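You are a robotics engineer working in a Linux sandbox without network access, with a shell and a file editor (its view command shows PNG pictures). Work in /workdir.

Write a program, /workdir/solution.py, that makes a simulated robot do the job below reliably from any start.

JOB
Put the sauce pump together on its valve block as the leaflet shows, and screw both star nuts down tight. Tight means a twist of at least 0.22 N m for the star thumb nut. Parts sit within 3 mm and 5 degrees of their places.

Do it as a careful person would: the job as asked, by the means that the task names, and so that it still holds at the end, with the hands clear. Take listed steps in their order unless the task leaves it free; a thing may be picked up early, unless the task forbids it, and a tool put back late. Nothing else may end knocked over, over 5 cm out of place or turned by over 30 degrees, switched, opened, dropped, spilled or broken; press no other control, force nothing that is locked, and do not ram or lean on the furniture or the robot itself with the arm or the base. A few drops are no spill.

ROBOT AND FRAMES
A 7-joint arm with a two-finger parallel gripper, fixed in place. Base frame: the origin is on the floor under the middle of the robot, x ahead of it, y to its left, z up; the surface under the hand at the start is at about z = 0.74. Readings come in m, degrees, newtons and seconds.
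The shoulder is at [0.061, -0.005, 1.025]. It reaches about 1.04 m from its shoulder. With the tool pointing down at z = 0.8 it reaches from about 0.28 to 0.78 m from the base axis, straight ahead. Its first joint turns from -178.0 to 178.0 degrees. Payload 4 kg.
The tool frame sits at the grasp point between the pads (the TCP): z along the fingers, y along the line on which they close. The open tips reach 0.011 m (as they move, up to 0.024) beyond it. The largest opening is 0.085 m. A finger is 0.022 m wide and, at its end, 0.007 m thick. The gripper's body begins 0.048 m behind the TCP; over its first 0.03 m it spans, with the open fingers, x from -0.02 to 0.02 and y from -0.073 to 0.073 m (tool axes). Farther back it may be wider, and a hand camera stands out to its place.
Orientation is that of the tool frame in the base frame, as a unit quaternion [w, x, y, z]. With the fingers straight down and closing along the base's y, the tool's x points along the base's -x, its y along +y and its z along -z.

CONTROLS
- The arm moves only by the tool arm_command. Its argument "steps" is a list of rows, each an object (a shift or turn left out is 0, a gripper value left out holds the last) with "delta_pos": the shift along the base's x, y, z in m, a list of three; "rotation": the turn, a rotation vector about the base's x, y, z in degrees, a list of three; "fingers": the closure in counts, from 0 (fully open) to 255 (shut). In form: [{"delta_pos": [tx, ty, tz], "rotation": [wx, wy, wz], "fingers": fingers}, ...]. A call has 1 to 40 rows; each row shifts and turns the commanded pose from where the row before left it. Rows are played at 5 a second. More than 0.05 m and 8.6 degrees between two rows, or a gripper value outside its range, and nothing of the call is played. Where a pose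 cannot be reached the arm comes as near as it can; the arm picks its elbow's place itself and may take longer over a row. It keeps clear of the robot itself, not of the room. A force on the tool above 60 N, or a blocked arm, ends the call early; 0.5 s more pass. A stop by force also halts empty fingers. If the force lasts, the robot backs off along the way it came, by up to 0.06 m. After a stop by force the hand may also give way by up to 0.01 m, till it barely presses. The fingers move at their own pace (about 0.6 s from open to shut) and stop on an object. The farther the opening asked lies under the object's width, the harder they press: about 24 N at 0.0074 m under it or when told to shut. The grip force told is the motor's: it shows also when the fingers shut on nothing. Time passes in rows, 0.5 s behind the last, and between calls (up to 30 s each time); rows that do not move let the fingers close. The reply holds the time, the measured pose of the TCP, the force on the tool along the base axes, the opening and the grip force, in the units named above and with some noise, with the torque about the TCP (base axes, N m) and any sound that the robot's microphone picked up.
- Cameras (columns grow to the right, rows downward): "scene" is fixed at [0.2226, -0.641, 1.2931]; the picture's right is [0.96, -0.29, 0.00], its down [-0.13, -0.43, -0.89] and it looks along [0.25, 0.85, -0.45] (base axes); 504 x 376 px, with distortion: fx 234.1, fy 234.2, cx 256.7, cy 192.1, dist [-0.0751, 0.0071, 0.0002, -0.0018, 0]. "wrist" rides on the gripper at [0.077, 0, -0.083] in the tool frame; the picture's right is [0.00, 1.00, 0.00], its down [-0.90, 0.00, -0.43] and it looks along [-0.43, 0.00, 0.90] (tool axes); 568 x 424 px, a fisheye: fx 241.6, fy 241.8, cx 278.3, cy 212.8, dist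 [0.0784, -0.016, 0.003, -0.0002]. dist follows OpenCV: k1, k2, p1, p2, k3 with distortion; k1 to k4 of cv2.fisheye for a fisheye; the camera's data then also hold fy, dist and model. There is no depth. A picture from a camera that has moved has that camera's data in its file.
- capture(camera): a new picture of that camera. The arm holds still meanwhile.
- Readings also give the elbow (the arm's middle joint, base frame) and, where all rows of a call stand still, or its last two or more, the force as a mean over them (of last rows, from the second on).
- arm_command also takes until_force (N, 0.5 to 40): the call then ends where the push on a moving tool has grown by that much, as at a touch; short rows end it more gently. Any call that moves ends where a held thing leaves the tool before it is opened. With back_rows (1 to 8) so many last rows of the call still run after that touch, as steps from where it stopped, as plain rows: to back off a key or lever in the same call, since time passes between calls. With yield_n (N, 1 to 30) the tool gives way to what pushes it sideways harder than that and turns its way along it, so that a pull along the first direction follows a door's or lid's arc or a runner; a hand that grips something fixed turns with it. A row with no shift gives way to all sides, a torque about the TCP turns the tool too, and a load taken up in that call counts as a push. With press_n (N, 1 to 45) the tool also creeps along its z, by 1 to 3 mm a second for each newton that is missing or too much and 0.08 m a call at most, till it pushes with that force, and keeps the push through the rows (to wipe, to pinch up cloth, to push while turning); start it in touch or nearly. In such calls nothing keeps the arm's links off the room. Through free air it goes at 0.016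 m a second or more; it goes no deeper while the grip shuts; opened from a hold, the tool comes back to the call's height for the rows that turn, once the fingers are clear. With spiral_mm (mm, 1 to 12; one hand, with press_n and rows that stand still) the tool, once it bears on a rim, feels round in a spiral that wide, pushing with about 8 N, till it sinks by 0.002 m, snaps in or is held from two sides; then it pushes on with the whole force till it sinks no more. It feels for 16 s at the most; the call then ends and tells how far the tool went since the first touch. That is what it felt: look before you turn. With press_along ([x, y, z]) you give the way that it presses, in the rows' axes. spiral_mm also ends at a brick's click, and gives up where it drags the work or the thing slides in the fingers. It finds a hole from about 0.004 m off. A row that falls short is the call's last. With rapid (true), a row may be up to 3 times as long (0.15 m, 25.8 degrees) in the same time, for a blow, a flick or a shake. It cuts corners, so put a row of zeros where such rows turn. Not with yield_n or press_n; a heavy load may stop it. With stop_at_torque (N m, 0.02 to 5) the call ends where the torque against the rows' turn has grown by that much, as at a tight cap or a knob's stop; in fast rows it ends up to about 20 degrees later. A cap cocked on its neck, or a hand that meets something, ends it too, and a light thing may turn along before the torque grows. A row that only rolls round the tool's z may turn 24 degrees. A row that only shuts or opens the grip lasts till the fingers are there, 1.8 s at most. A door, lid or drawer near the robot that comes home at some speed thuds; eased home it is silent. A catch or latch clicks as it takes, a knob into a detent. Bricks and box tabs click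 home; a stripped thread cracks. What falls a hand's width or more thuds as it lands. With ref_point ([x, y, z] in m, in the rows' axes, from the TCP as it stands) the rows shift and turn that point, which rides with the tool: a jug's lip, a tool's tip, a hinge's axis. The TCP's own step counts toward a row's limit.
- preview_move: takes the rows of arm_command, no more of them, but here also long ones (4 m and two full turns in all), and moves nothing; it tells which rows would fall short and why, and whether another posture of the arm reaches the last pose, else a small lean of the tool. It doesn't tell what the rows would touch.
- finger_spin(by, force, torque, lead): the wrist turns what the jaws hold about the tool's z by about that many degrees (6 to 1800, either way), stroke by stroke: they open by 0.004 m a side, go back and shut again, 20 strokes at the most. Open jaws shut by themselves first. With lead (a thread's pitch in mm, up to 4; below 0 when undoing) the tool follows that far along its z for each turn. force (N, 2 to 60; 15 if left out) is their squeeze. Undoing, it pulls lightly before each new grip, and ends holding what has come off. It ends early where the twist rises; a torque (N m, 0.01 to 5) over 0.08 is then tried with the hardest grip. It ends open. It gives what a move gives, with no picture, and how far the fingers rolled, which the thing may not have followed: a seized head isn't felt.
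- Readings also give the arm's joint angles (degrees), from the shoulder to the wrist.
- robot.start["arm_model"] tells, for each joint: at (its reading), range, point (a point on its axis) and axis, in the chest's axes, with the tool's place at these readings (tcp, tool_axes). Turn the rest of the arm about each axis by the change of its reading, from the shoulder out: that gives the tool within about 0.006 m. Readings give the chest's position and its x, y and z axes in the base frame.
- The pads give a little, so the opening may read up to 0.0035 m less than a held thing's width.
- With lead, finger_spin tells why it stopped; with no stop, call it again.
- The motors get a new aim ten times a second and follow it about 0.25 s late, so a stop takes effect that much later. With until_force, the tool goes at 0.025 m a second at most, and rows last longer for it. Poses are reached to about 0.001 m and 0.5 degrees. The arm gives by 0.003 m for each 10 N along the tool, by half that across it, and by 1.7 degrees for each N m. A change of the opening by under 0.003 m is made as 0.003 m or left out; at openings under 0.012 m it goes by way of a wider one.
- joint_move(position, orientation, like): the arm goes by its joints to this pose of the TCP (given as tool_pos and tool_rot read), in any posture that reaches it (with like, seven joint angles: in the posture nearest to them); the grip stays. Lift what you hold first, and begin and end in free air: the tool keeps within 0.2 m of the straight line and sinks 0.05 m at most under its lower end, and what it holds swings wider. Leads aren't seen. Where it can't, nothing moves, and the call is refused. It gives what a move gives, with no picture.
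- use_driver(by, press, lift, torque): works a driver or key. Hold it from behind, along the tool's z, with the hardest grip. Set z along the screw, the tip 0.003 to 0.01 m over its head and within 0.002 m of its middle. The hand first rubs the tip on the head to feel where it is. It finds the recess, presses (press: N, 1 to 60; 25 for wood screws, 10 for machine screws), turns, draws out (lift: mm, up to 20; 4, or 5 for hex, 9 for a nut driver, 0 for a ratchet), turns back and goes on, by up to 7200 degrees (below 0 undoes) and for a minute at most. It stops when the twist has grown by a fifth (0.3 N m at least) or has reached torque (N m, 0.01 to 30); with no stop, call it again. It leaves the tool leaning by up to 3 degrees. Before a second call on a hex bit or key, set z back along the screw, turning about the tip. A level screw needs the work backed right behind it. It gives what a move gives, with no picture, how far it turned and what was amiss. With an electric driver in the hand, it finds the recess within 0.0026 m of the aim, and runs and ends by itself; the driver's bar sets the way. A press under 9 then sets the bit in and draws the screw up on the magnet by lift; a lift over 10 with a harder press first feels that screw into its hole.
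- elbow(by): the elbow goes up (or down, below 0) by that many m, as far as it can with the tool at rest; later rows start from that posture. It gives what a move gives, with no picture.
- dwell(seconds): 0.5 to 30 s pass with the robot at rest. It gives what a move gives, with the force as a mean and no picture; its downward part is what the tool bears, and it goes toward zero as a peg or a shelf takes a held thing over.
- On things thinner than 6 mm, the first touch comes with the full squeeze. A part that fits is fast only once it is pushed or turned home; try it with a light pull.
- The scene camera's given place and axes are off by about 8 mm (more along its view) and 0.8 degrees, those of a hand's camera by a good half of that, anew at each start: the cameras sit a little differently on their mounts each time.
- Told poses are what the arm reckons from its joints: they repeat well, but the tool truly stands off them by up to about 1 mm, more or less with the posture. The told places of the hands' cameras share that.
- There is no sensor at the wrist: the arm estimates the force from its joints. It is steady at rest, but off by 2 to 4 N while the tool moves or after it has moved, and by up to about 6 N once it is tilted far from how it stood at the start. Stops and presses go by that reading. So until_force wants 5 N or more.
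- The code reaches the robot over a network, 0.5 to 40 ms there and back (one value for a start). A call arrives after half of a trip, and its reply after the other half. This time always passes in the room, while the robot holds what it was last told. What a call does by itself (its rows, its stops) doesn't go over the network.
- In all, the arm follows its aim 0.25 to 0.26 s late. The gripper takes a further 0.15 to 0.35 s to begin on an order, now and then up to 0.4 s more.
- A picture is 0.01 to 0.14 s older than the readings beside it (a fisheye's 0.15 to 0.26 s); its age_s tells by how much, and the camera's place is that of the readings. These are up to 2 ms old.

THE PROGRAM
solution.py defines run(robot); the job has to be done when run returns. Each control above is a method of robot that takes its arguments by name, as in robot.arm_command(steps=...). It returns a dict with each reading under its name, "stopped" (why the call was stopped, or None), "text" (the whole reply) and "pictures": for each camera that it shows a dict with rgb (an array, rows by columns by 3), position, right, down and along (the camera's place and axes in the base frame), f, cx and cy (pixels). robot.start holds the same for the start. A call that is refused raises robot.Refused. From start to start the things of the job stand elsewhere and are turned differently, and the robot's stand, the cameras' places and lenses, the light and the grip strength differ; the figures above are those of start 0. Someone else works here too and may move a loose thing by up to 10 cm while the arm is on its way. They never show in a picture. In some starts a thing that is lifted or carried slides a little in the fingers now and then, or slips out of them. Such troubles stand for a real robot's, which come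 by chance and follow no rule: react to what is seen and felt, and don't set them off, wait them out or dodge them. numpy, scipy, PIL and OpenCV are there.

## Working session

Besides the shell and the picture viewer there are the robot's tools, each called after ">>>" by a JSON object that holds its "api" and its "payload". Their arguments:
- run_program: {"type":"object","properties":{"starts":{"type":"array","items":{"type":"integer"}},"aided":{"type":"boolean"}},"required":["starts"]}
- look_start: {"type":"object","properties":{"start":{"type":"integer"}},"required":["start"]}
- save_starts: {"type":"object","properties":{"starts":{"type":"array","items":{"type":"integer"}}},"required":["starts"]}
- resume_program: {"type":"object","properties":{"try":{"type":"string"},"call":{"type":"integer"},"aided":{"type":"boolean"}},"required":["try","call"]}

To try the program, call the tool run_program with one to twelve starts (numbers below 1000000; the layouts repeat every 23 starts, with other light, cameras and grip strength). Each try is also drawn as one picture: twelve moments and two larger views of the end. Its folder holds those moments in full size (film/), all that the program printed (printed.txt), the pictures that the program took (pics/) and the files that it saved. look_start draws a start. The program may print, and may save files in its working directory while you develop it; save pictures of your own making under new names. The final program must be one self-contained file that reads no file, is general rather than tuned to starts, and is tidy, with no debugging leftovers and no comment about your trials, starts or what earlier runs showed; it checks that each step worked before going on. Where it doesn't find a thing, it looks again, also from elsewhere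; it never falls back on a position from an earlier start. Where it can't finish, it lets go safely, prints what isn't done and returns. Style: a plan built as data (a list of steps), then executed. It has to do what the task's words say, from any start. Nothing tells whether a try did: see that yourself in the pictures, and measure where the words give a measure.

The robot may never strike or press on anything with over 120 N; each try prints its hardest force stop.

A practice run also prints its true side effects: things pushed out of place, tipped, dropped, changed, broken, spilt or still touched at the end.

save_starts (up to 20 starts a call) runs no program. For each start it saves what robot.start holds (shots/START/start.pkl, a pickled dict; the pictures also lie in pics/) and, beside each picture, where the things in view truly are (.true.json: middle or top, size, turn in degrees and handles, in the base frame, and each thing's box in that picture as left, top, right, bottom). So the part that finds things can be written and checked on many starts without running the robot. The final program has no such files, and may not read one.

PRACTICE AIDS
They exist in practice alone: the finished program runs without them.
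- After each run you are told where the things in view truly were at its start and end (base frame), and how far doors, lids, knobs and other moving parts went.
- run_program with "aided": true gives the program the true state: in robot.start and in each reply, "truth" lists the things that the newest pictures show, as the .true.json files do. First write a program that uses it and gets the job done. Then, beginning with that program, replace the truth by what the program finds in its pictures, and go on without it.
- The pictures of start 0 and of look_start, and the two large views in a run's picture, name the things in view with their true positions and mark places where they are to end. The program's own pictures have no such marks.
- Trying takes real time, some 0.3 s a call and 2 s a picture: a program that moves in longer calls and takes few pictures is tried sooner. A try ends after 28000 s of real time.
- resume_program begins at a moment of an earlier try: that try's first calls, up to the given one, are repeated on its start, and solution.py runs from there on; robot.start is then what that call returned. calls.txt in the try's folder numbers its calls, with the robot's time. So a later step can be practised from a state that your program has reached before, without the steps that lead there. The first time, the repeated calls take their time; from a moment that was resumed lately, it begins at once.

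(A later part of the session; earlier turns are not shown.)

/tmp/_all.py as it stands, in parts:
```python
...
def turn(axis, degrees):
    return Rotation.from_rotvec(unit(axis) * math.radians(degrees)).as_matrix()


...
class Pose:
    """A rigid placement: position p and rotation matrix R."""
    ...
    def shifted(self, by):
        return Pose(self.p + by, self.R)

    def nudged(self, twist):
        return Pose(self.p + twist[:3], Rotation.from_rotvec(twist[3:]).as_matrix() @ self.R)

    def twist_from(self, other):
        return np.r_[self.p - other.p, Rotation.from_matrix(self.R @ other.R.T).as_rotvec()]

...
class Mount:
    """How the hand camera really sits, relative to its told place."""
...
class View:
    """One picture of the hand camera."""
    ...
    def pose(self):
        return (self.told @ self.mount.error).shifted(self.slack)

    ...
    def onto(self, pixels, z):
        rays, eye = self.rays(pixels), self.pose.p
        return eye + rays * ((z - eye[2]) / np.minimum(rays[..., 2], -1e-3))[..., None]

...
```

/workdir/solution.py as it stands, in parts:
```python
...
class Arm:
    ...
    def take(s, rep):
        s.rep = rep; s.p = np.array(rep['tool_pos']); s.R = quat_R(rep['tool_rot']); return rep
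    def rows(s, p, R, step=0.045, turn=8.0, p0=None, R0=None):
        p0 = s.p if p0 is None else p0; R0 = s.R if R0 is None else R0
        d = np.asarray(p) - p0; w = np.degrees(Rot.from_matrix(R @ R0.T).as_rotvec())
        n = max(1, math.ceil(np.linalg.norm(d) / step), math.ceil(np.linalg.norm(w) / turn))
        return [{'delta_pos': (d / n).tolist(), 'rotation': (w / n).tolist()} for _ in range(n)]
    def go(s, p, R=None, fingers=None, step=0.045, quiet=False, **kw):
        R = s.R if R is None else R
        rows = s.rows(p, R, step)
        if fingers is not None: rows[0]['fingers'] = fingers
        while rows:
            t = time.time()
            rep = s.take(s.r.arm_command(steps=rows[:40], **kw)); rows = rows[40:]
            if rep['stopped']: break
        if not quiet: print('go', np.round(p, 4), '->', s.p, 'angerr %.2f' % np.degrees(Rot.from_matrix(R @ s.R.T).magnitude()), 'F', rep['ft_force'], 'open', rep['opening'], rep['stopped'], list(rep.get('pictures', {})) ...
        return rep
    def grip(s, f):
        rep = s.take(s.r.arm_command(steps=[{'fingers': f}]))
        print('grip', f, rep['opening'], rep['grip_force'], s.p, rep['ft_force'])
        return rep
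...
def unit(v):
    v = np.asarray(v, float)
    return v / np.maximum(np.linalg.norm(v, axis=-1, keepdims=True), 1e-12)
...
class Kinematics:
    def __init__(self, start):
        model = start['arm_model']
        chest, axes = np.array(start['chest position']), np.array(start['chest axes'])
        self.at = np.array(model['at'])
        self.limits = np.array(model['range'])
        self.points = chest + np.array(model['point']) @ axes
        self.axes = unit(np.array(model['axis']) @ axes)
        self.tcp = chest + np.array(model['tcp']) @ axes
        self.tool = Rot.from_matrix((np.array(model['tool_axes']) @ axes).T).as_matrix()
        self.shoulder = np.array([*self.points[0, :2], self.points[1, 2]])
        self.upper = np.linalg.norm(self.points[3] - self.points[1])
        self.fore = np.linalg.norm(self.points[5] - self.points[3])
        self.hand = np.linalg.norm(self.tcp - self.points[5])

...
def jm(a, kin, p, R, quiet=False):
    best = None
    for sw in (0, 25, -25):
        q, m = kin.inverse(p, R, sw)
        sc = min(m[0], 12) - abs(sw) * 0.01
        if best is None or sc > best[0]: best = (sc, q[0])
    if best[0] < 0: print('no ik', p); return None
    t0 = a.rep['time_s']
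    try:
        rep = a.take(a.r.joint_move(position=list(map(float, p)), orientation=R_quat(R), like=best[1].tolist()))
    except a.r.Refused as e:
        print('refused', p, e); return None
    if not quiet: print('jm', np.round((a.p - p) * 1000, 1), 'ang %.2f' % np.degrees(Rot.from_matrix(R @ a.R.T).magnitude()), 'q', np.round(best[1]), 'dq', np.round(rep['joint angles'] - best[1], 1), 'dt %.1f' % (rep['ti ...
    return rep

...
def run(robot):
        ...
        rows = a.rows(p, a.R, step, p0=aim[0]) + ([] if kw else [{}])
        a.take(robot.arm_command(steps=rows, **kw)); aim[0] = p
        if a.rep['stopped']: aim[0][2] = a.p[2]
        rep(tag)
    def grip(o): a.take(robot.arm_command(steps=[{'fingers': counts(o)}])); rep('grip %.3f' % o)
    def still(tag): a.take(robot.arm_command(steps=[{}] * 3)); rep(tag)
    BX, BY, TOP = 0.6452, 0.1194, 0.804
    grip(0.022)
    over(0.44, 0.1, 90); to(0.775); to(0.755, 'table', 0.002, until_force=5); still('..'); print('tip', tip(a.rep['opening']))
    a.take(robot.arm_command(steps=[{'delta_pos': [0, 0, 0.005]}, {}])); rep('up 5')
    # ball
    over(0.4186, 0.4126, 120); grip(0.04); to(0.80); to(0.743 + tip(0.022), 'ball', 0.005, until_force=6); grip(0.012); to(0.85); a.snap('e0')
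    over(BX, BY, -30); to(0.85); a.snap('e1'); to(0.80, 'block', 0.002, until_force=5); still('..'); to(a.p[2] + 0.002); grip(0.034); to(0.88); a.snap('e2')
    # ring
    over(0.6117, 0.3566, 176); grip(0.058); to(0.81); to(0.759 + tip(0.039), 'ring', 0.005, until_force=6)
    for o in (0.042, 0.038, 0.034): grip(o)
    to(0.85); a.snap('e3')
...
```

View /workdir/view/a.png

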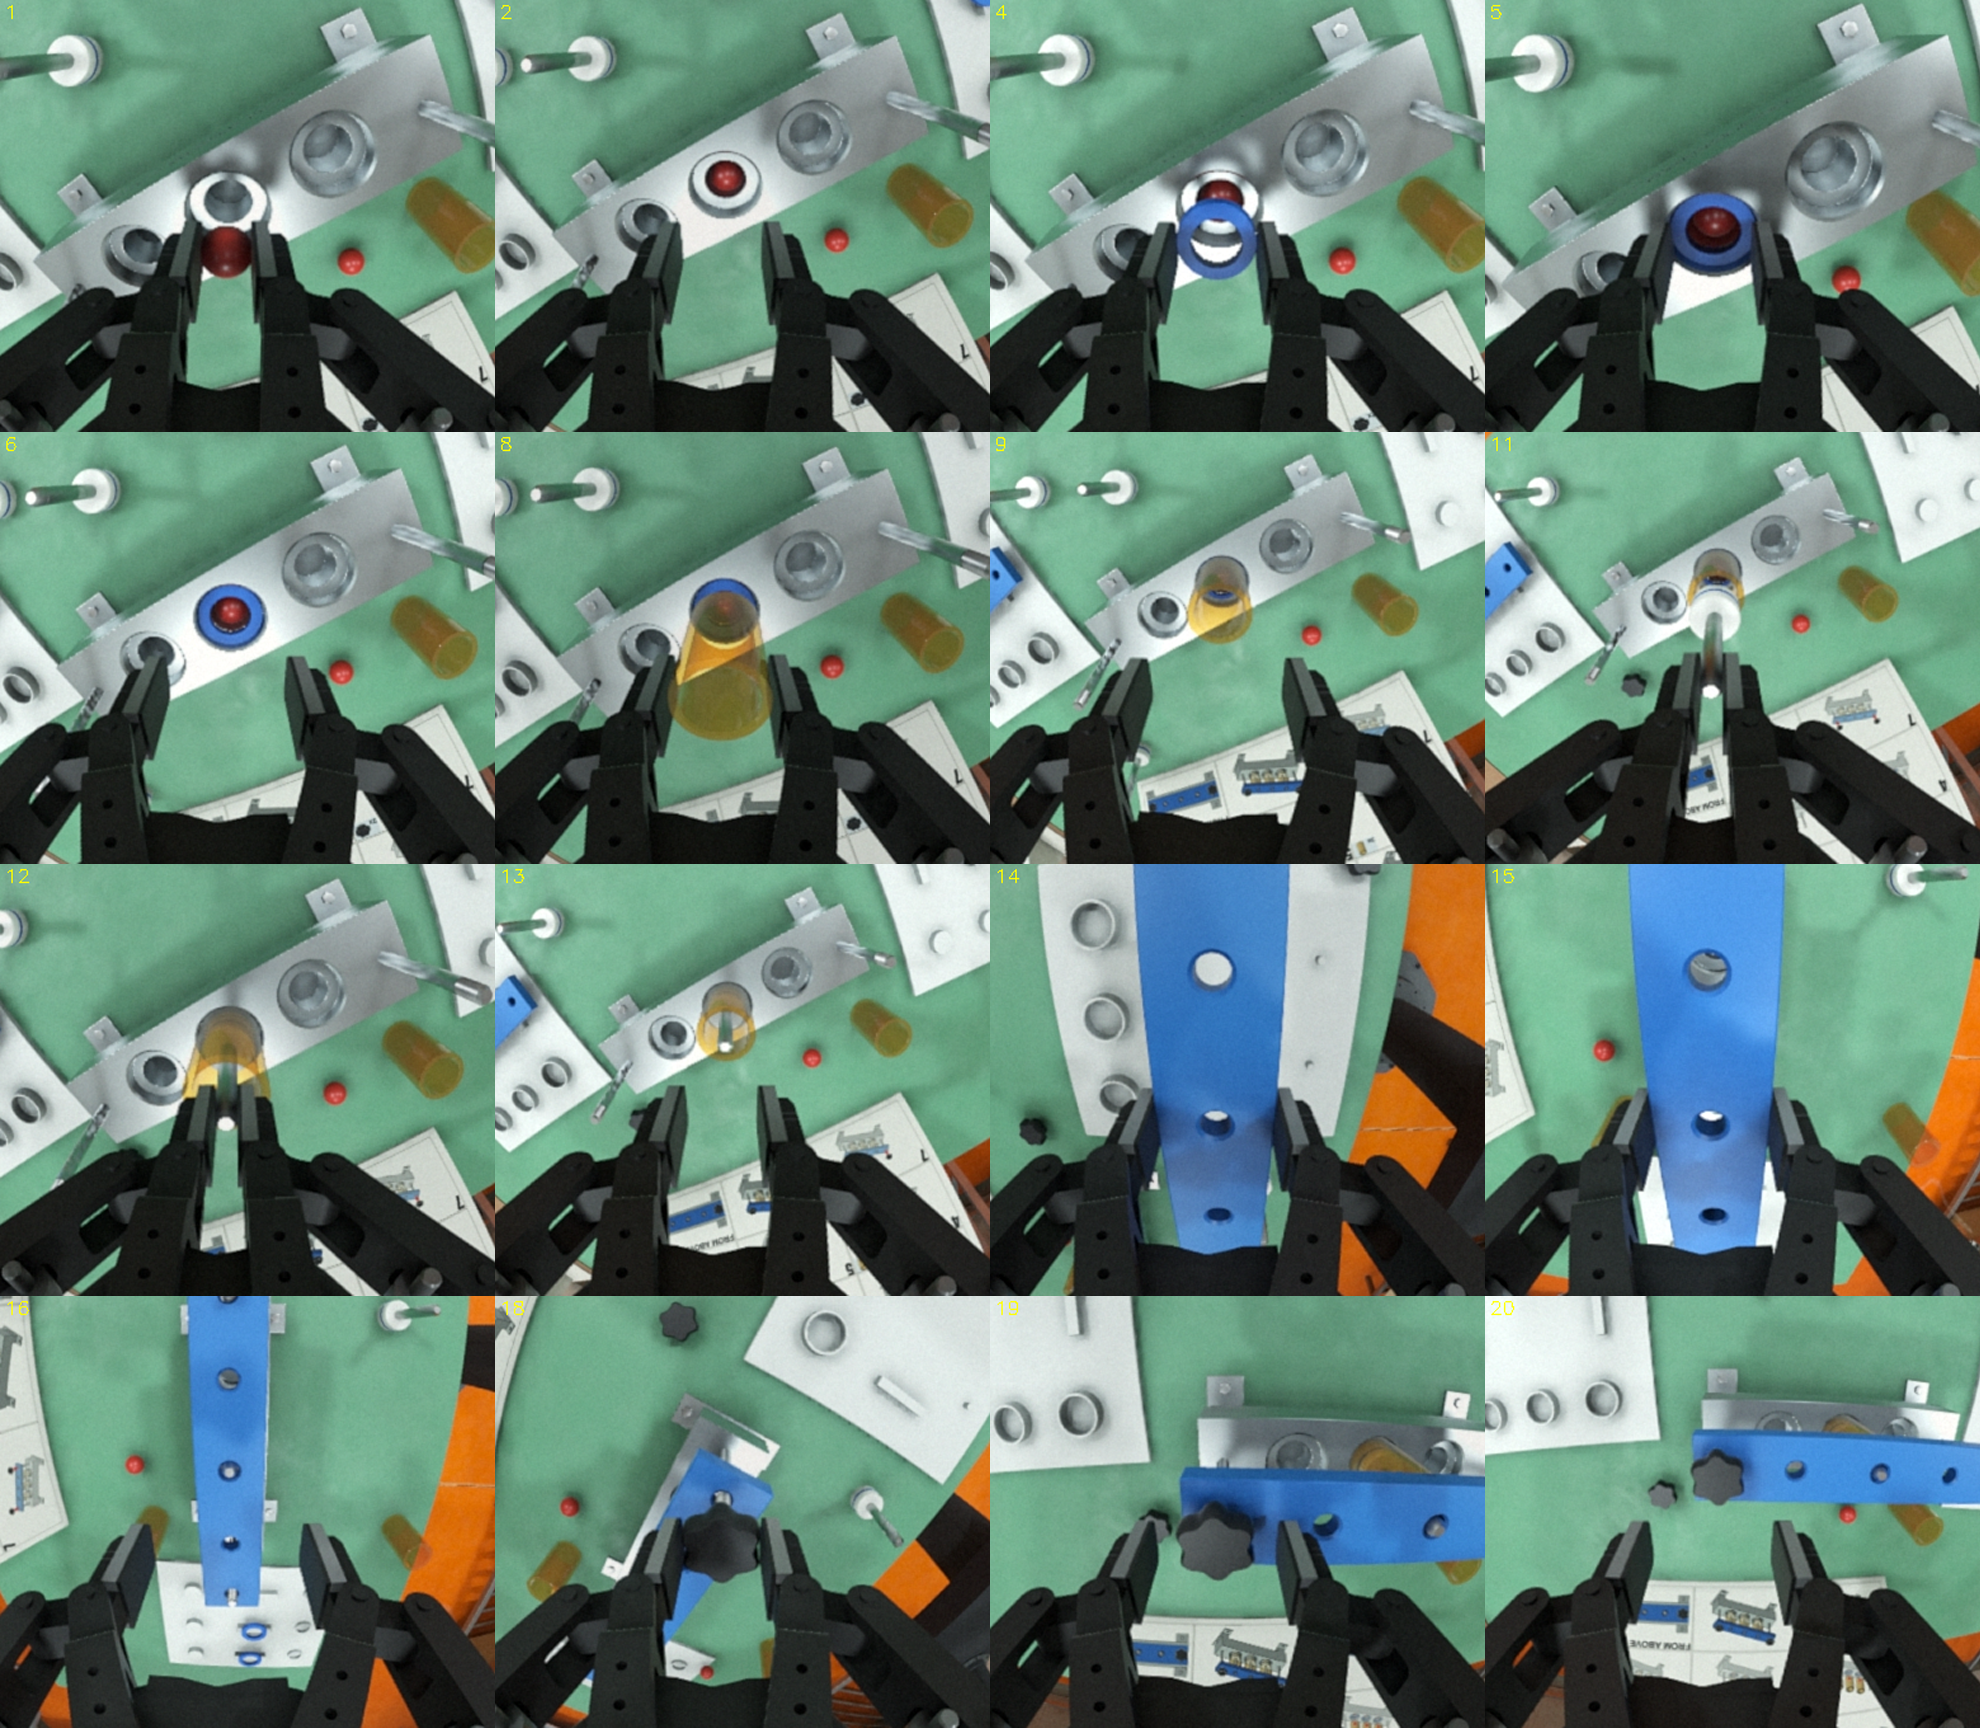

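```bash
cd /workdir; df -h . | tail -1
cat > src/g_arm.py <<'EOF'
# ---------------------------------------------------------------- the arm

class Trouble(Exception):
    """A step did not go as planned."""


class Chain:
    """Forward and inverse kinematics from the robot's own arm model."""

    def __init__(self, start):
        model = start['arm_model']
        chest, frame = np.array(start['chest position']), np.array(start['chest axes'])
        self.at, self.limits = np.array(model['at']), np.array(model['range'])
        self.points = chest + np.array(model['point']) @ frame
        self.axes = unit(np.array(model['axis']) @ frame)
        self.tool = Pose(chest + np.array(model['tcp']) @ frame,
                         Rotation.from_matrix((np.array(model['tool_axes']) @ frame).T).as_matrix())
        self.shoulder = np.array([*self.points[0, :2], self.points[1, 2]])
        self.upper = np.linalg.norm(self.points[3] - self.points[1])
        self.fore = np.linalg.norm(self.points[5] - self.points[3])
        self.hand = np.linalg.norm(self.tool.p - self.points[5])

    def forward(self, q):
        """Tool positions and rotations, joint points and joint axes for rows of joint angles."""
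        R, t = np.tile(np.eye(3), (len(q), 1, 1)), np.zeros((len(q), 3))
        points, axes = [], []
        for j in range(7):
            points.append(R @ self.points[j] + t)
            axes.append(R @ self.axes[j])
            K = np.cross(np.eye(3), self.axes[j])
            a = np.radians(q[:, j] - self.at[j])[:, None, None]
            R = R @ (np.eye(3) + np.sin(a) * K + (1 - np.cos(a)) * (K @ K))
            t = points[-1] - R @ self.points[j]
        return R @ self.tool.p + t, R @ self.tool.R, np.stack(points, 1), np.stack(axes, 1)

    def span(self, bend):
        return math.sqrt(self.upper**2 + self.fore**2 + 2 * self.upper * self.fore * math.cos(math.radians(bend)))

    def inverse(self, poses):
        """Elbow-up joint angles for the poses, and how many degrees each stays off the joint limits."""
        p, R = np.array([pose.p for pose in poses]), np.array([pose.R for pose in poses])
        wrist = p - self.hand * R[:, :, 2] - self.shoulder
        cosine = ((wrist * wrist).sum(1) - self.upper**2 - self.fore**2) / (2 * self.upper * self.fore)
        bend = np.arccos(np.clip(cosine, -1, 1))
        q = np.zeros((len(p), 7))
        q[:, 0] = np.arctan2(wrist[:, 1], wrist[:, 0])
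        q[:, 1] = (np.arctan2(np.hypot(wrist[:, 0], wrist[:, 1]), wrist[:, 2])
                   - np.arctan2(self.fore * np.sin(bend), self.upper + self.fore * np.cos(bend)))
        q[:, 3] = bend
        _, straight, _, axes = self.forward(np.degrees(q))
        frame = np.stack([np.cross(axes[:, 4], axes[:, 5]), axes[:, 5], -axes[:, 4]], 2)
        rest = frame.transpose(0, 2, 1) @ R @ straight.transpose(0, 2, 1) @ frame
        q[:, 4] = -np.arctan2(rest[:, 1, 2], rest[:, 0, 2])
        q[:, 5] = np.arccos(np.clip(rest[:, 2, 2], -1, 1))
        q[:, 6] = -np.arctan2(rest[:, 2, 1], -rest[:, 2, 0])
        q = np.degrees(q)
        room = np.minimum(q - self.limits[:, 0], self.limits[:, 1] - q)
        room[:, 3] = np.minimum(room[:, 3] + 4, q[:, 3] - 10)
        room[:, 5] = np.minimum(room[:, 5], q[:, 5] - 8)
        return q, room.min(1)

    def within_reach(self, pose):
        """The pose, drawn in or pushed out level until the arm can take it."""
        wrist = pose.p - self.hand * pose.axis - self.shoulder
        level = np.hypot(*wrist[:2])
        low, high = (math.sqrt(max(self.span(bend)**2 - wrist[2]**2, 0.01)) for bend in (142, 15))
        return pose.shifted(wrist * [1, 1, 0] * (np.clip(level, low, high) / level - 1))

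    def outward(self, point):
        return unit((point - self.shoulder) * [1, 1, 0])


def between(a, b, shift=0.045, degrees=8.0):
    """Poses from a (left out) to b, in steps no longer than given."""
    twist = b.twist_from(a)
    n = max(1, math.ceil(np.linalg.norm(twist[:3]) / shift),
            math.ceil(math.degrees(np.linalg.norm(twist[3:])) / degrees))
    return [a.nudged(twist * k / n) for k in range(1, n + 1)]


def pointing_down(side):
    """The tool's rotation with the fingers down and the camera towards `side` (a heading in degrees)."""
    return turn(Z, side) @ np.diag([1.0, -1.0, -1.0])


class Arm:
    """Sends moves and keeps the commanded pose (`aim`) and the newest readings."""

    WIDEST = 0.0853

    def __init__(self, robot):
        self.robot, self.chain = robot, Chain(robot.start)
        self.read(robot.start)
        self.aim = self.pose
        self.asked = self.opening

    def read(self, reply):
        w, x, y, z = reply['tool_rot']
        self.pose = Pose(reply['tool_pos'], Rotation.from_quat([x, y, z, w]).as_matrix())
        self.joints = np.array(reply['joint angles'], float)
        self.opening, self.squeeze = reply['opening'], reply['grip_force']
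        self.force = np.array(reply.get('mean force', reply['ft_force']), float)
        self.stopped, self.reply = reply['stopped'], reply

    def call(self, control, **arguments):
        try:
            self.read(getattr(self.robot, control)(**arguments))
        except self.robot.Refused as refusal:
            raise Trouble(f'{control} was refused: {refusal}')

    def counts(self, opening):
        self.asked = opening
        return int(np.clip(round(255 * (1 - opening / self.WIDEST)), 0, 255))

    def play(self, poses, opening=None, **options):
        """Runs through the poses, one row each; tells whether it got to the last."""
        for first in range(0, len(poses), 40):
            path = [self.aim] + poses[first:first + 40]
            twists = [b.twist_from(a) for a, b in zip(path, path[1:])]
            rows = [{'delta_pos': t[:3].round(6).tolist(), 'rotation': np.degrees(t[3:]).round(4).tolist()}
                    for t in twists]
            if opening is not None and first == 0:
                rows[0]['fingers'] = self.counts(opening)
            self.call('arm_command', steps=rows, **options)
            self.aim = path[-1]
            if self.stopped or self.lag() > 8 * MM:
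                way = unit(path[-1].p - path[0].p)
                straight = self.stopped and "on the row's line" in self.stopped and 'until_force' in options
                self.aim = self.aim.shifted(way * (way @ (self.pose.p - self.aim.p))) if straight else self.pose
                return False
        return True

    def lag(self):
        twist = self.pose.twist_from(self.aim)
        return np.linalg.norm(twist[:3]) + 0.1 * np.linalg.norm(twist[3:])

    def line(self, goal, shift=0.045, **options):
        return self.play(between(self.aim, goal, shift), **options)

    def rest(self, rows=1):
        self.play([self.aim] * rows)

    def grip(self, opening):
        self.play([self.aim], opening)

    def settle(self):
        """Takes out what is left between the commanded and the reached pose in free air."""
        goal = self.aim
        for _ in range(2):
            if self.lag() < 2.2 * MM:
                break
            self.rest()
            if self.lag() >= 2.2 * MM:
                self.aim = self.pose
                self.play(between(self.aim, goal) + [goal])

    def repose(self, goal):
        """Goes to the goal by the joints, into the elbow-up posture."""
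        x, y, z, w = Rotation.from_matrix(goal.R).as_quat().tolist()
        self.call('joint_move', position=goal.p.tolist(), orientation=[w, x, y, z],
                  like=np.clip(self.chain.inverse([goal])[0][0], *self.chain.limits.T).tolist())
        self.aim = self.pose if self.stopped else goal
        return not self.stopped

    def route(self, goal, level):
        """Rows up to the level, across at that level as the joints would go, and down to the goal."""
        ends = np.array([self.joints, self.chain.inverse([goal])[0][0]])
        share = np.linspace(0, 1, 61)[:, None]
        p, R, _, _ = self.chain.forward(ends[0] + share * (ends[1] - ends[0]))
        first, last = self.aim.twist_from(Pose(p[0], R[0])), goal.twist_from(Pose(p[-1], R[-1]))
        across = [Pose(*pair).nudged((1 - s) * first + s * last) for *pair, s in zip(p, R, share[:, 0])]
        heights = np.linspace(max(level, self.aim.p[2]), max(level, goal.p[2]), len(across))
        across = [Pose([*pose.p[:2], z], pose.R) for pose, z in zip(across, heights)]
        fine = between(self.aim, across[0], 0.01) + across + between(across[-1], goal, 0.01)
        fine = [self.aim] + [self.chain.within_reach(pose) for pose in fine[:-1]] + [goal]
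        rows = [self.aim]
        for corner, beyond in zip(fine[1:], fine[2:] + [None]):
            bends = beyond is None or len(between(rows[-1], beyond)) > 1
            if bends or np.linalg.norm(np.cross(corner.p - rows[-1].p, unit(beyond.p - rows[-1].p))) > 3 * MM:
                rows += between(rows[-1], corner)
        return rows[1:]

    def picture(self, mount):
        return View(self.robot.capture(camera='wrist')['pictures']['wrist'], mount, self.pose, self.opening)


EOF
cat > dev/wrap.py <<'EOF'


# ---- development wrapper (not part of the final program)
import pickle as _pickle, sys as _sys, time as _time, traceback as _tb
class _Recorder:
    def __init__(s, robot):
        s._r = robot; s.start = robot.start; s.Refused = robot.Refused; s._f = open('rec.pkl', 'wb'); s.n = 0; s.t0 = _time.time(); s.spent = {}
        s._save('start', {}, robot.start)
    def _save(s, name, kw, rep):
        rep = dict(rep)
        if rep.get('pictures'):
            rep['pictures'] = {k: {**v, 'rgb': cv2.imencode('.png', v['rgb'])[1]} for k, v in rep['pictures'].items() if k == 'wrist'}
        _pickle.dump((name, kw, rep), s._f); s._f.flush()
    def __getattr__(s, name):
        def call(**kw):
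            t = _time.time(); s.n += 1
            try: rep = getattr(s._r, name)(**kw)
            except s.Refused as e:
                s._save(name, kw, {'refused': str(e)}); raise
            s.spent[name] = s.spent.get(name, 0) + _time.time() - t
            s._save(name, kw, rep); return rep
        return call
_run = run
def run(robot):
    global REC
    out = _sys.stdout; _sys.stdout = open('log.txt', 'w', buffering=1)
    np.set_printoptions(suppress=True, precision=4, linewidth=200)
    REC = _Recorder(robot)
    try: _run(REC)
    except Exception:
        print(_tb.format_exc()); print('CRASH', _tb.format_exc()[-300:], file=out)
    print('real %.0f cpu %.0f' % (_time.time() - REC.t0, _time.process_time()), {k: round(v) for k, v in REC.spent.items()}, 't0 %.0f' % REC.t0)
    _sys.stdout.close(); _sys.stdout = out
EOF
cat > /tmp/survey.py <<'EOF'
def greens(view):
    r, g, b = view.smooth.transpose(2, 0, 1)
    return (g > 1.15 * r) & (g > 1.05 * b) & (g > 50)
def run(robot):
    arm = Arm(robot); mount = Mount(); ch = arm.chain
    views = [View(robot.start['pictures']['wrist'], mount, arm.pose, arm.opening)]
    stations = []
    for row, (radius, side, lean, pitch) in enumerate([(0.68, 90, 15, 20), (0.38, -90, 0, 30)]):
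        for az in range(-120, 121, pitch):
            out = turn(Z, az) @ X
            stations.append((row, az, Pose([*(ch.shoulder + radius * out)[:2], 1.04], turn(np.cross(out, Z), lean) @ pointing_down(az + side)), radius))
    seen = np.zeros((0, 3)); row = 0; az = None
    while True:
        v = views[-1]
        px = np.argwhere(cv2.erode(greens(v).astype(np.uint8), np.ones((5, 5)))[::4, ::4])[:, ::-1] * 4
        seen = np.vstack([seen, v.onto(px, 0.74)])
        todo = [s for s in stations if len(seen) and (np.linalg.norm(seen[:, :2] - s[2].p[:2], axis=1) < 0.07).sum() > 5]
        if not todo: break
        s = min(todo, key=lambda s: (s[0] != row, s[1] if az is None else abs(s[1] - az)))
        stations.remove(s); row, az = s[:2]
        ok = arm.play(arm.route(s[2], 1.04) + [s[2]] * 2)
        print(row, az, ok, arm.stopped, '%.1f' % (arm.lag() * 1000), arm.joints, ch.inverse([s[2]])[0][0].round(), arm.reply['time_s'])
        if not ok: arm.repose(s[2]); arm.rest()
        views.append(arm.picture(mount))
EOF
cat src/*.py /tmp/survey.py dev/wrap.py > solution.py
```

```text
/dev/vda        252G  1.6G   80G   2% /
```

>>> {"api": "run_program", "payload": {"starts": [23,24,30,43], "aided": true}}

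```text
start 23: the program ran to its end; ended at 32 s after 17 calls; force stops 0; side effects: none; picture: runs/007_start23/film.png
truly, at the start (base frame, m): valve ball middle [0.419, 0.414, 0.751], turned 83.0 degrees; seal ring middle [0.621, 0.507, 0.76], turned 87.0 degrees; pump cylinder middle [0.429, 0.256, 0.775], turned -104.0 degrees; piston middle [0.481, 0.0, 0.784], turned 176.0 degrees; valve ball middle [0.494, 0.343, 0.759], turned 117.0 degrees; seal ring middle [0.616, 0.432, 0.76], turned 87.0 degrees; pump cylinder middle [0.515, 0.204, 0.775], turned -122.0 degrees; piston middle [0.531, 0.077, 0.784], turned -159.0 degrees; valve ball middle [0.757, 0.164, 0.751], turned 42.0 degrees; seal ring middle [0.612, 0.357, 0.76], turned 87.0 degrees; pump cylinder middle [0.746, 0.242, 0.775], turned 21.0 degrees; piston middle [0.813, -0.115, 0.784], turned -96.0 degrees; yoke bar middle [0.527, -0.19, 0.765], turned -88.0 degrees; star thumb nut middle [0.729, -0.055, 0.75], turned 40.0 degrees; star thumb nut middle [0.431, -0.32, 0.758], turned -137.0 degrees; piston drain board middle [0.542, -0.189, 0.75], turned -88.0 degrees
truly, at the end (base frame, m): valve ball middle [0.419, 0.414, 0.751], turned 83.0 degrees; seal ring middle [0.621, 0.507, 0.76], turned 87.0 degrees; pump cylinder middle [0.429, 0.256, 0.775], turned -104.0 degrees; piston middle [0.481, 0.0, 0.784], turned 176.0 degrees; valve ball middle [0.494, 0.343, 0.759], turned 117.0 degrees; seal ring middle [0.616, 0.432, 0.76], turned 87.0 degrees; pump cylinder middle [0.515, 0.204, 0.775], turned -122.0 degrees; piston middle [0.531, 0.077, 0.784], turned -159.0 degrees; valve ball middle [0.757, 0.164, 0.751], turned 42.0 degrees; seal ring middle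 [0.612, 0.357, 0.76], turned 87.0 degrees; pump cylinder middle [0.746, 0.242, 0.775], turned 21.0 degrees; piston middle [0.813, -0.115, 0.784], turned -96.0 degrees; yoke bar middle [0.527, -0.19, 0.765], turned -88.0 degrees; star thumb nut middle [0.729, -0.055, 0.75], turned 40.0 degrees; star thumb nut middle [0.431, -0.32, 0.758], turned -137.0 degrees; piston drain board middle [0.542, -0.189, 0.75], turned -88.0 degrees

start 24: the program ran to its end; ended at 34 s after 22 calls; force stops 0; side effects: none; picture: runs/007_start24/film.png
truly, at the start (base frame, m): valve ball middle [0.393, 0.704, 0.751], turned -42.0 degrees; seal ring middle [0.211, 0.557, 0.76], turned 135.0 degrees; pump cylinder middle [0.329, 0.279, 0.775], turned -136.0 degrees; piston middle [0.472, 0.061, 0.784], turned -47.0 degrees; valve ball middle [0.162, 0.64, 0.751], turned -54.0 degrees; seal ring middle [0.264, 0.504, 0.76], turned 135.0 degrees; pump cylinder middle [0.261, 0.265, 0.775], turned 141.0 degrees; piston middle [0.44, 0.231, 0.784], turned -177.0 degrees; valve ball middle [0.083, 0.471, 0.751], turned -45.0 degrees; seal ring middle [0.317, 0.451, 0.76], turned 135.0 degrees; pump cylinder middle [0.436, 0.132, 0.775], turned 127.0 degrees; piston middle [0.825, 0.141, 0.792], turned 143.0 degrees; yoke bar middle [0.82, 0.002, 0.755], turned -170.0 degrees; star thumb nut middle [0.694, 0.207, 0.758], turned -124.0 degrees; star thumb nut middle [0.566, 0.007, 0.75], turned -13.0 degrees; seal drain board middle [0.272, 0.513, 0.749], turned -45.0 degrees
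truly, at the end (base frame, m): valve ball middle [0.393, 0.704, 0.751], turned -42.0 degrees; seal ring middle [0.211, 0.557, 0.76], turned 135.0 degrees; pump cylinder middle [0.329, 0.279, 0.775], turned -136.0 degrees; piston middle [0.472, 0.061, 0.784], turned -47.0 degrees; valve ball middle [0.162, 0.64, 0.751], turned -54.0 degrees; seal ring middle [0.264, 0.504, 0.76], turned 135.0 degrees; pump cylinder middle [0.261, 0.265, 0.775], turned 141.0 degrees; piston middle [0.44, 0.231, 0.784], turned -177.0 degrees; valve ball middle [0.083, 0.471, 0.751], turned -45.0 degrees; seal ring middle [0.317, 0.451, 0.76], turned 135.0 degrees; pump cylinder middle [0.436, 0.132, 0.775], turned 127.0 degrees; piston middle [0.825, 0.141, 0.792], turned 143.0 degrees; yoke bar middle [0.82, 0.002, 0.755], turned -170.0 degrees; star thumb nut middle [0.694, 0.207, 0.758], turned -124.0 degrees; star thumb nut middle [0.566, 0.007, 0.75], turned -13.0 degrees

start 30: the program ran to its end; ended at 33 s after 20 calls; force stops 0; side effects: none; picture: runs/007_start30/film.png
truly, at the start (base frame, m): valve ball middle [0.723, -0.394, 0.751], turned -179.0 degrees; seal ring middle [0.59, -0.447, 0.76], turned 7.0 degrees; pump cylinder middle [0.576, -0.265, 0.76], turned 174.0 degrees; piston middle [0.174, -0.56, 0.784], turned 166.0 degrees; valve ball middle [0.474, -0.415, 0.759], turned 173.0 degrees; seal ring middle [0.515, -0.455, 0.76], turned 7.0 degrees; pump cylinder middle [0.374, -0.476, 0.779], turned 108.0 degrees; piston middle [-0.179, -0.655, 0.784], turned 139.0 degrees; valve ball middle [0.336, -0.383, 0.751], turned -120.0 degrees; seal ring middle [0.441, -0.464, 0.76], turned 7.0 degrees; pump cylinder middle [0.441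, -0.655, 0.759], turned 9.0 degrees; piston middle [-0.185, -0.271, 0.784], turned 54.0 degrees; yoke bar middle [0.147, -0.346, 0.751], turned -175.0 degrees; star thumb nut middle [0.079, -0.583, 0.75], turned 102.0 degrees; star thumb nut middle [0.131, -0.432, 0.75], turned -77.0 degrees; piston drain board middle [-0.08, -0.455, 0.75], turned -180.0 degrees
truly, at the end (base frame, m): valve ball middle [0.723, -0.394, 0.751], turned -179.0 degrees; seal ring middle [0.59, -0.447, 0.76], turned 7.0 degrees; pump cylinder middle [0.576, -0.265, 0.76], turned 174.0 degrees; piston middle [0.174, -0.56, 0.784], turned 166.0 degrees; valve ball middle [0.474, -0.415, 0.759], turned 173.0 degrees; seal ring middle [0.515, -0.455, 0.76], turned 7.0 degrees; pump cylinder middle [0.374, -0.476, 0.779], turned 108.0 degrees; piston middle [-0.179, -0.655, 0.784], turned 139.0 degrees; valve ball middle [0.336, -0.383, 0.751], turned -120.0 degrees; seal ring middle [0.441, -0.464, 0.76], turned 7.0 degrees; pump cylinder middle [0.441, -0.655, 0.759], turned 9.0 degrees; piston middle [-0.185, -0.271, 0.784], turned 54.0 degrees; yoke bar middle [0.147, -0.346, 0.751], turned -175.0 degrees; star thumb nut middle [0.079, -0.583, 0.75], turned 102.0 degrees; star thumb nut middle [0.131, -0.432, 0.75], turned -77.0 degrees; piston drain board middle [-0.08, -0.455, 0.75], turned -180.0 degrees

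start 43: the program ran to its end; ended at 27 s after 16 calls; force stops 0; side effects: none; picture: runs/007_start43/film.png
truly, at the start (base frame, m): valve ball middle [0.409, 0.441, 0.751], turned -125.0 degrees; seal ring middle [0.543, 0.545, 0.76], turned 90.0 degrees; pump cylinder middle [0.438, 0.245, 0.775], turned -147.0 degrees; piston middle [0.452, 0.101, 0.784], turned 171.0 degrees; valve ball middle [0.76, 0.606, 0.751], turned -38.0 degrees; seal ring middle [0.543, 0.47, 0.76], turned 90.0 degrees; pump cylinder middle [0.704, 0.205, 0.775], turned -27.0 degrees; piston middle [0.494, 0.153, 0.784], turned -82.0 degrees; valve ball middle [0.799, 0.54, 0.751], turned -142.0 degrees; seal ring middle [0.543, 0.395, 0.76], turned 90.0 degrees; pump cylinder middle [0.754, 0.295, 0.775], turned 35.0 degrees; piston middle [0.372, -0.077, 0.784], turned -128.0 degrees; yoke bar middle [0.73, -0.049, 0.747], turned -84.0 degrees; star thumb nut middle [0.73, -0.291, 0.75], turned 26.0 degrees; star thumb nut middle [0.389, 0.053, 0.75], turned -94.0 degrees
truly, at the end (base frame, m): valve ball middle [0.409, 0.441, 0.751], turned -125.0 degrees; seal ring middle [0.543, 0.545, 0.76], turned 90.0 degrees; pump cylinder middle [0.438, 0.245, 0.775], turned -147.0 degrees; piston middle [0.452, 0.101, 0.784], turned 171.0 degrees; valve ball middle [0.76, 0.606, 0.751], turned -38.0 degrees; seal ring middle [0.543, 0.47, 0.76], turned 90.0 degrees; pump cylinder middle [0.704, 0.205, 0.775], turned -27.0 degrees; piston middle [0.494, 0.153, 0.784], turned -82.0 degrees; valve ball middle [0.799, 0.54, 0.751], turned -142.0 degrees; seal ring middle [0.543, 0.395, 0.76], turned 90.0 degrees; pump cylinder middle [0.754, 0.295,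 0.775], turned 35.0 degrees; piston middle [0.372, -0.077, 0.784], turned -128.0 degrees; yoke bar middle [0.73, -0.049, 0.747], turned -84.0 degrees; star thumb nut middle [0.73, -0.291, 0.75], turned 26.0 degrees; star thumb nut middle [0.389, 0.053, 0.75], turned -94.0 degrees; piston drain board middle [0.555, -0.13, 0.75], turned -90.0 degrees
```

```bash
cd /workdir; for d in $(ls -d runs/* | tail -4); do echo $d; tail -1 $d/log.txt; done; cat $(ls -d runs/* | tail -2| head -1)/log.txt
```

```text
runs/007_start23
real 24 cpu 1 {'arm_command': 14, 'capture': 10} t0 1798152693
runs/007_start24
real 28 cpu 1 {'arm_command': 14, 'capture': 13} t0 1798152692
runs/007_start30
real 28 cpu 1 {'arm_command': 15, 'capture': 13} t0 1798152692
runs/007_start43
real 22 cpu 1 {'arm_command': 11, 'capture': 11} t0 1798152691
0 -100 True None 2.0 [-108.7   44.8  -23.8   45.7   18.6   77.3   81.5] [-100.   43.    0.   46.    0.   76.   90.] 7.0
0 -120 True None 1.4 [-127.9   44.4  -21.    45.7   16.2   77.    83. ] [-120.   43.    0.   46.    0.   76.   90.] 9.1
0 -80 True None 1.7 [-89.4  45.  -26.   45.9  20.5  77.3  80.7] [-80.  43.   0.  46.   0.  76.  90.] 12.5
0 -60 True None 2.0 [-70.8  45.4 -29.9  46.3  23.7  77.4  79.5] [-60.  43.   0.  46.   0.  76.  90.] 14.6
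0 -20 True None 2.2 [-32.7  47.1 -37.1  45.2  29.6  79.4  77.1] [-20.  43.   0.  46.   0.  76.  90.] 18.0
0 -40 True None 1.6 [-51.5  46.2 -32.5  45.3  25.6  78.5  78.9] [-40.  43.   0.  46.   0.  76.  90.] 20.1
1 -30 True None 1.3 [-32.5  10.9  -2.9  95.7   0.7  73.5 -90.6] [-30.  11.   0.  96.  -0.  74. -90.] 26.7
1 -60 True None 2.4 [-49.8  10.5  12.4  96.5  -2.1  73.1 -87.5] [-60.  11.   0.  96.  -0.  74. -90.] 28.7
1 -90 True None 2.4 [-70.1  10.9  24.3  96.5  -4.5  73.7 -84.4] [-90.  11.   0.  96.  -0.  74. -90.] 30.6
1 -120 True None 1.8 [-87.9  11.8  39.7  97.   -7.7  73.8 -80.8] [-120.   11.    0.   96.   -0.   74.  -90.] 32.6
real 28 cpu 1 {'arm_command': 15, 'capture': 13} t0 1798152692
```

```bash
cd /workdir && ls && ls src dev runs
```

```text
dev
pics
runs
shots
solution.py
src
start0
view
dev:
base.py
cal0.pkl
cal1.pkl
geo.py
kin0.py
lib.py
show.py
wrap.py

runs:
003_start0
004_start15
005_start0
006_start0
007_start23
007_start24
007_start30
007_start43

src:
a_head.py
b_solids.py
c_shapes.py
d_view.py
g_arm.py
```

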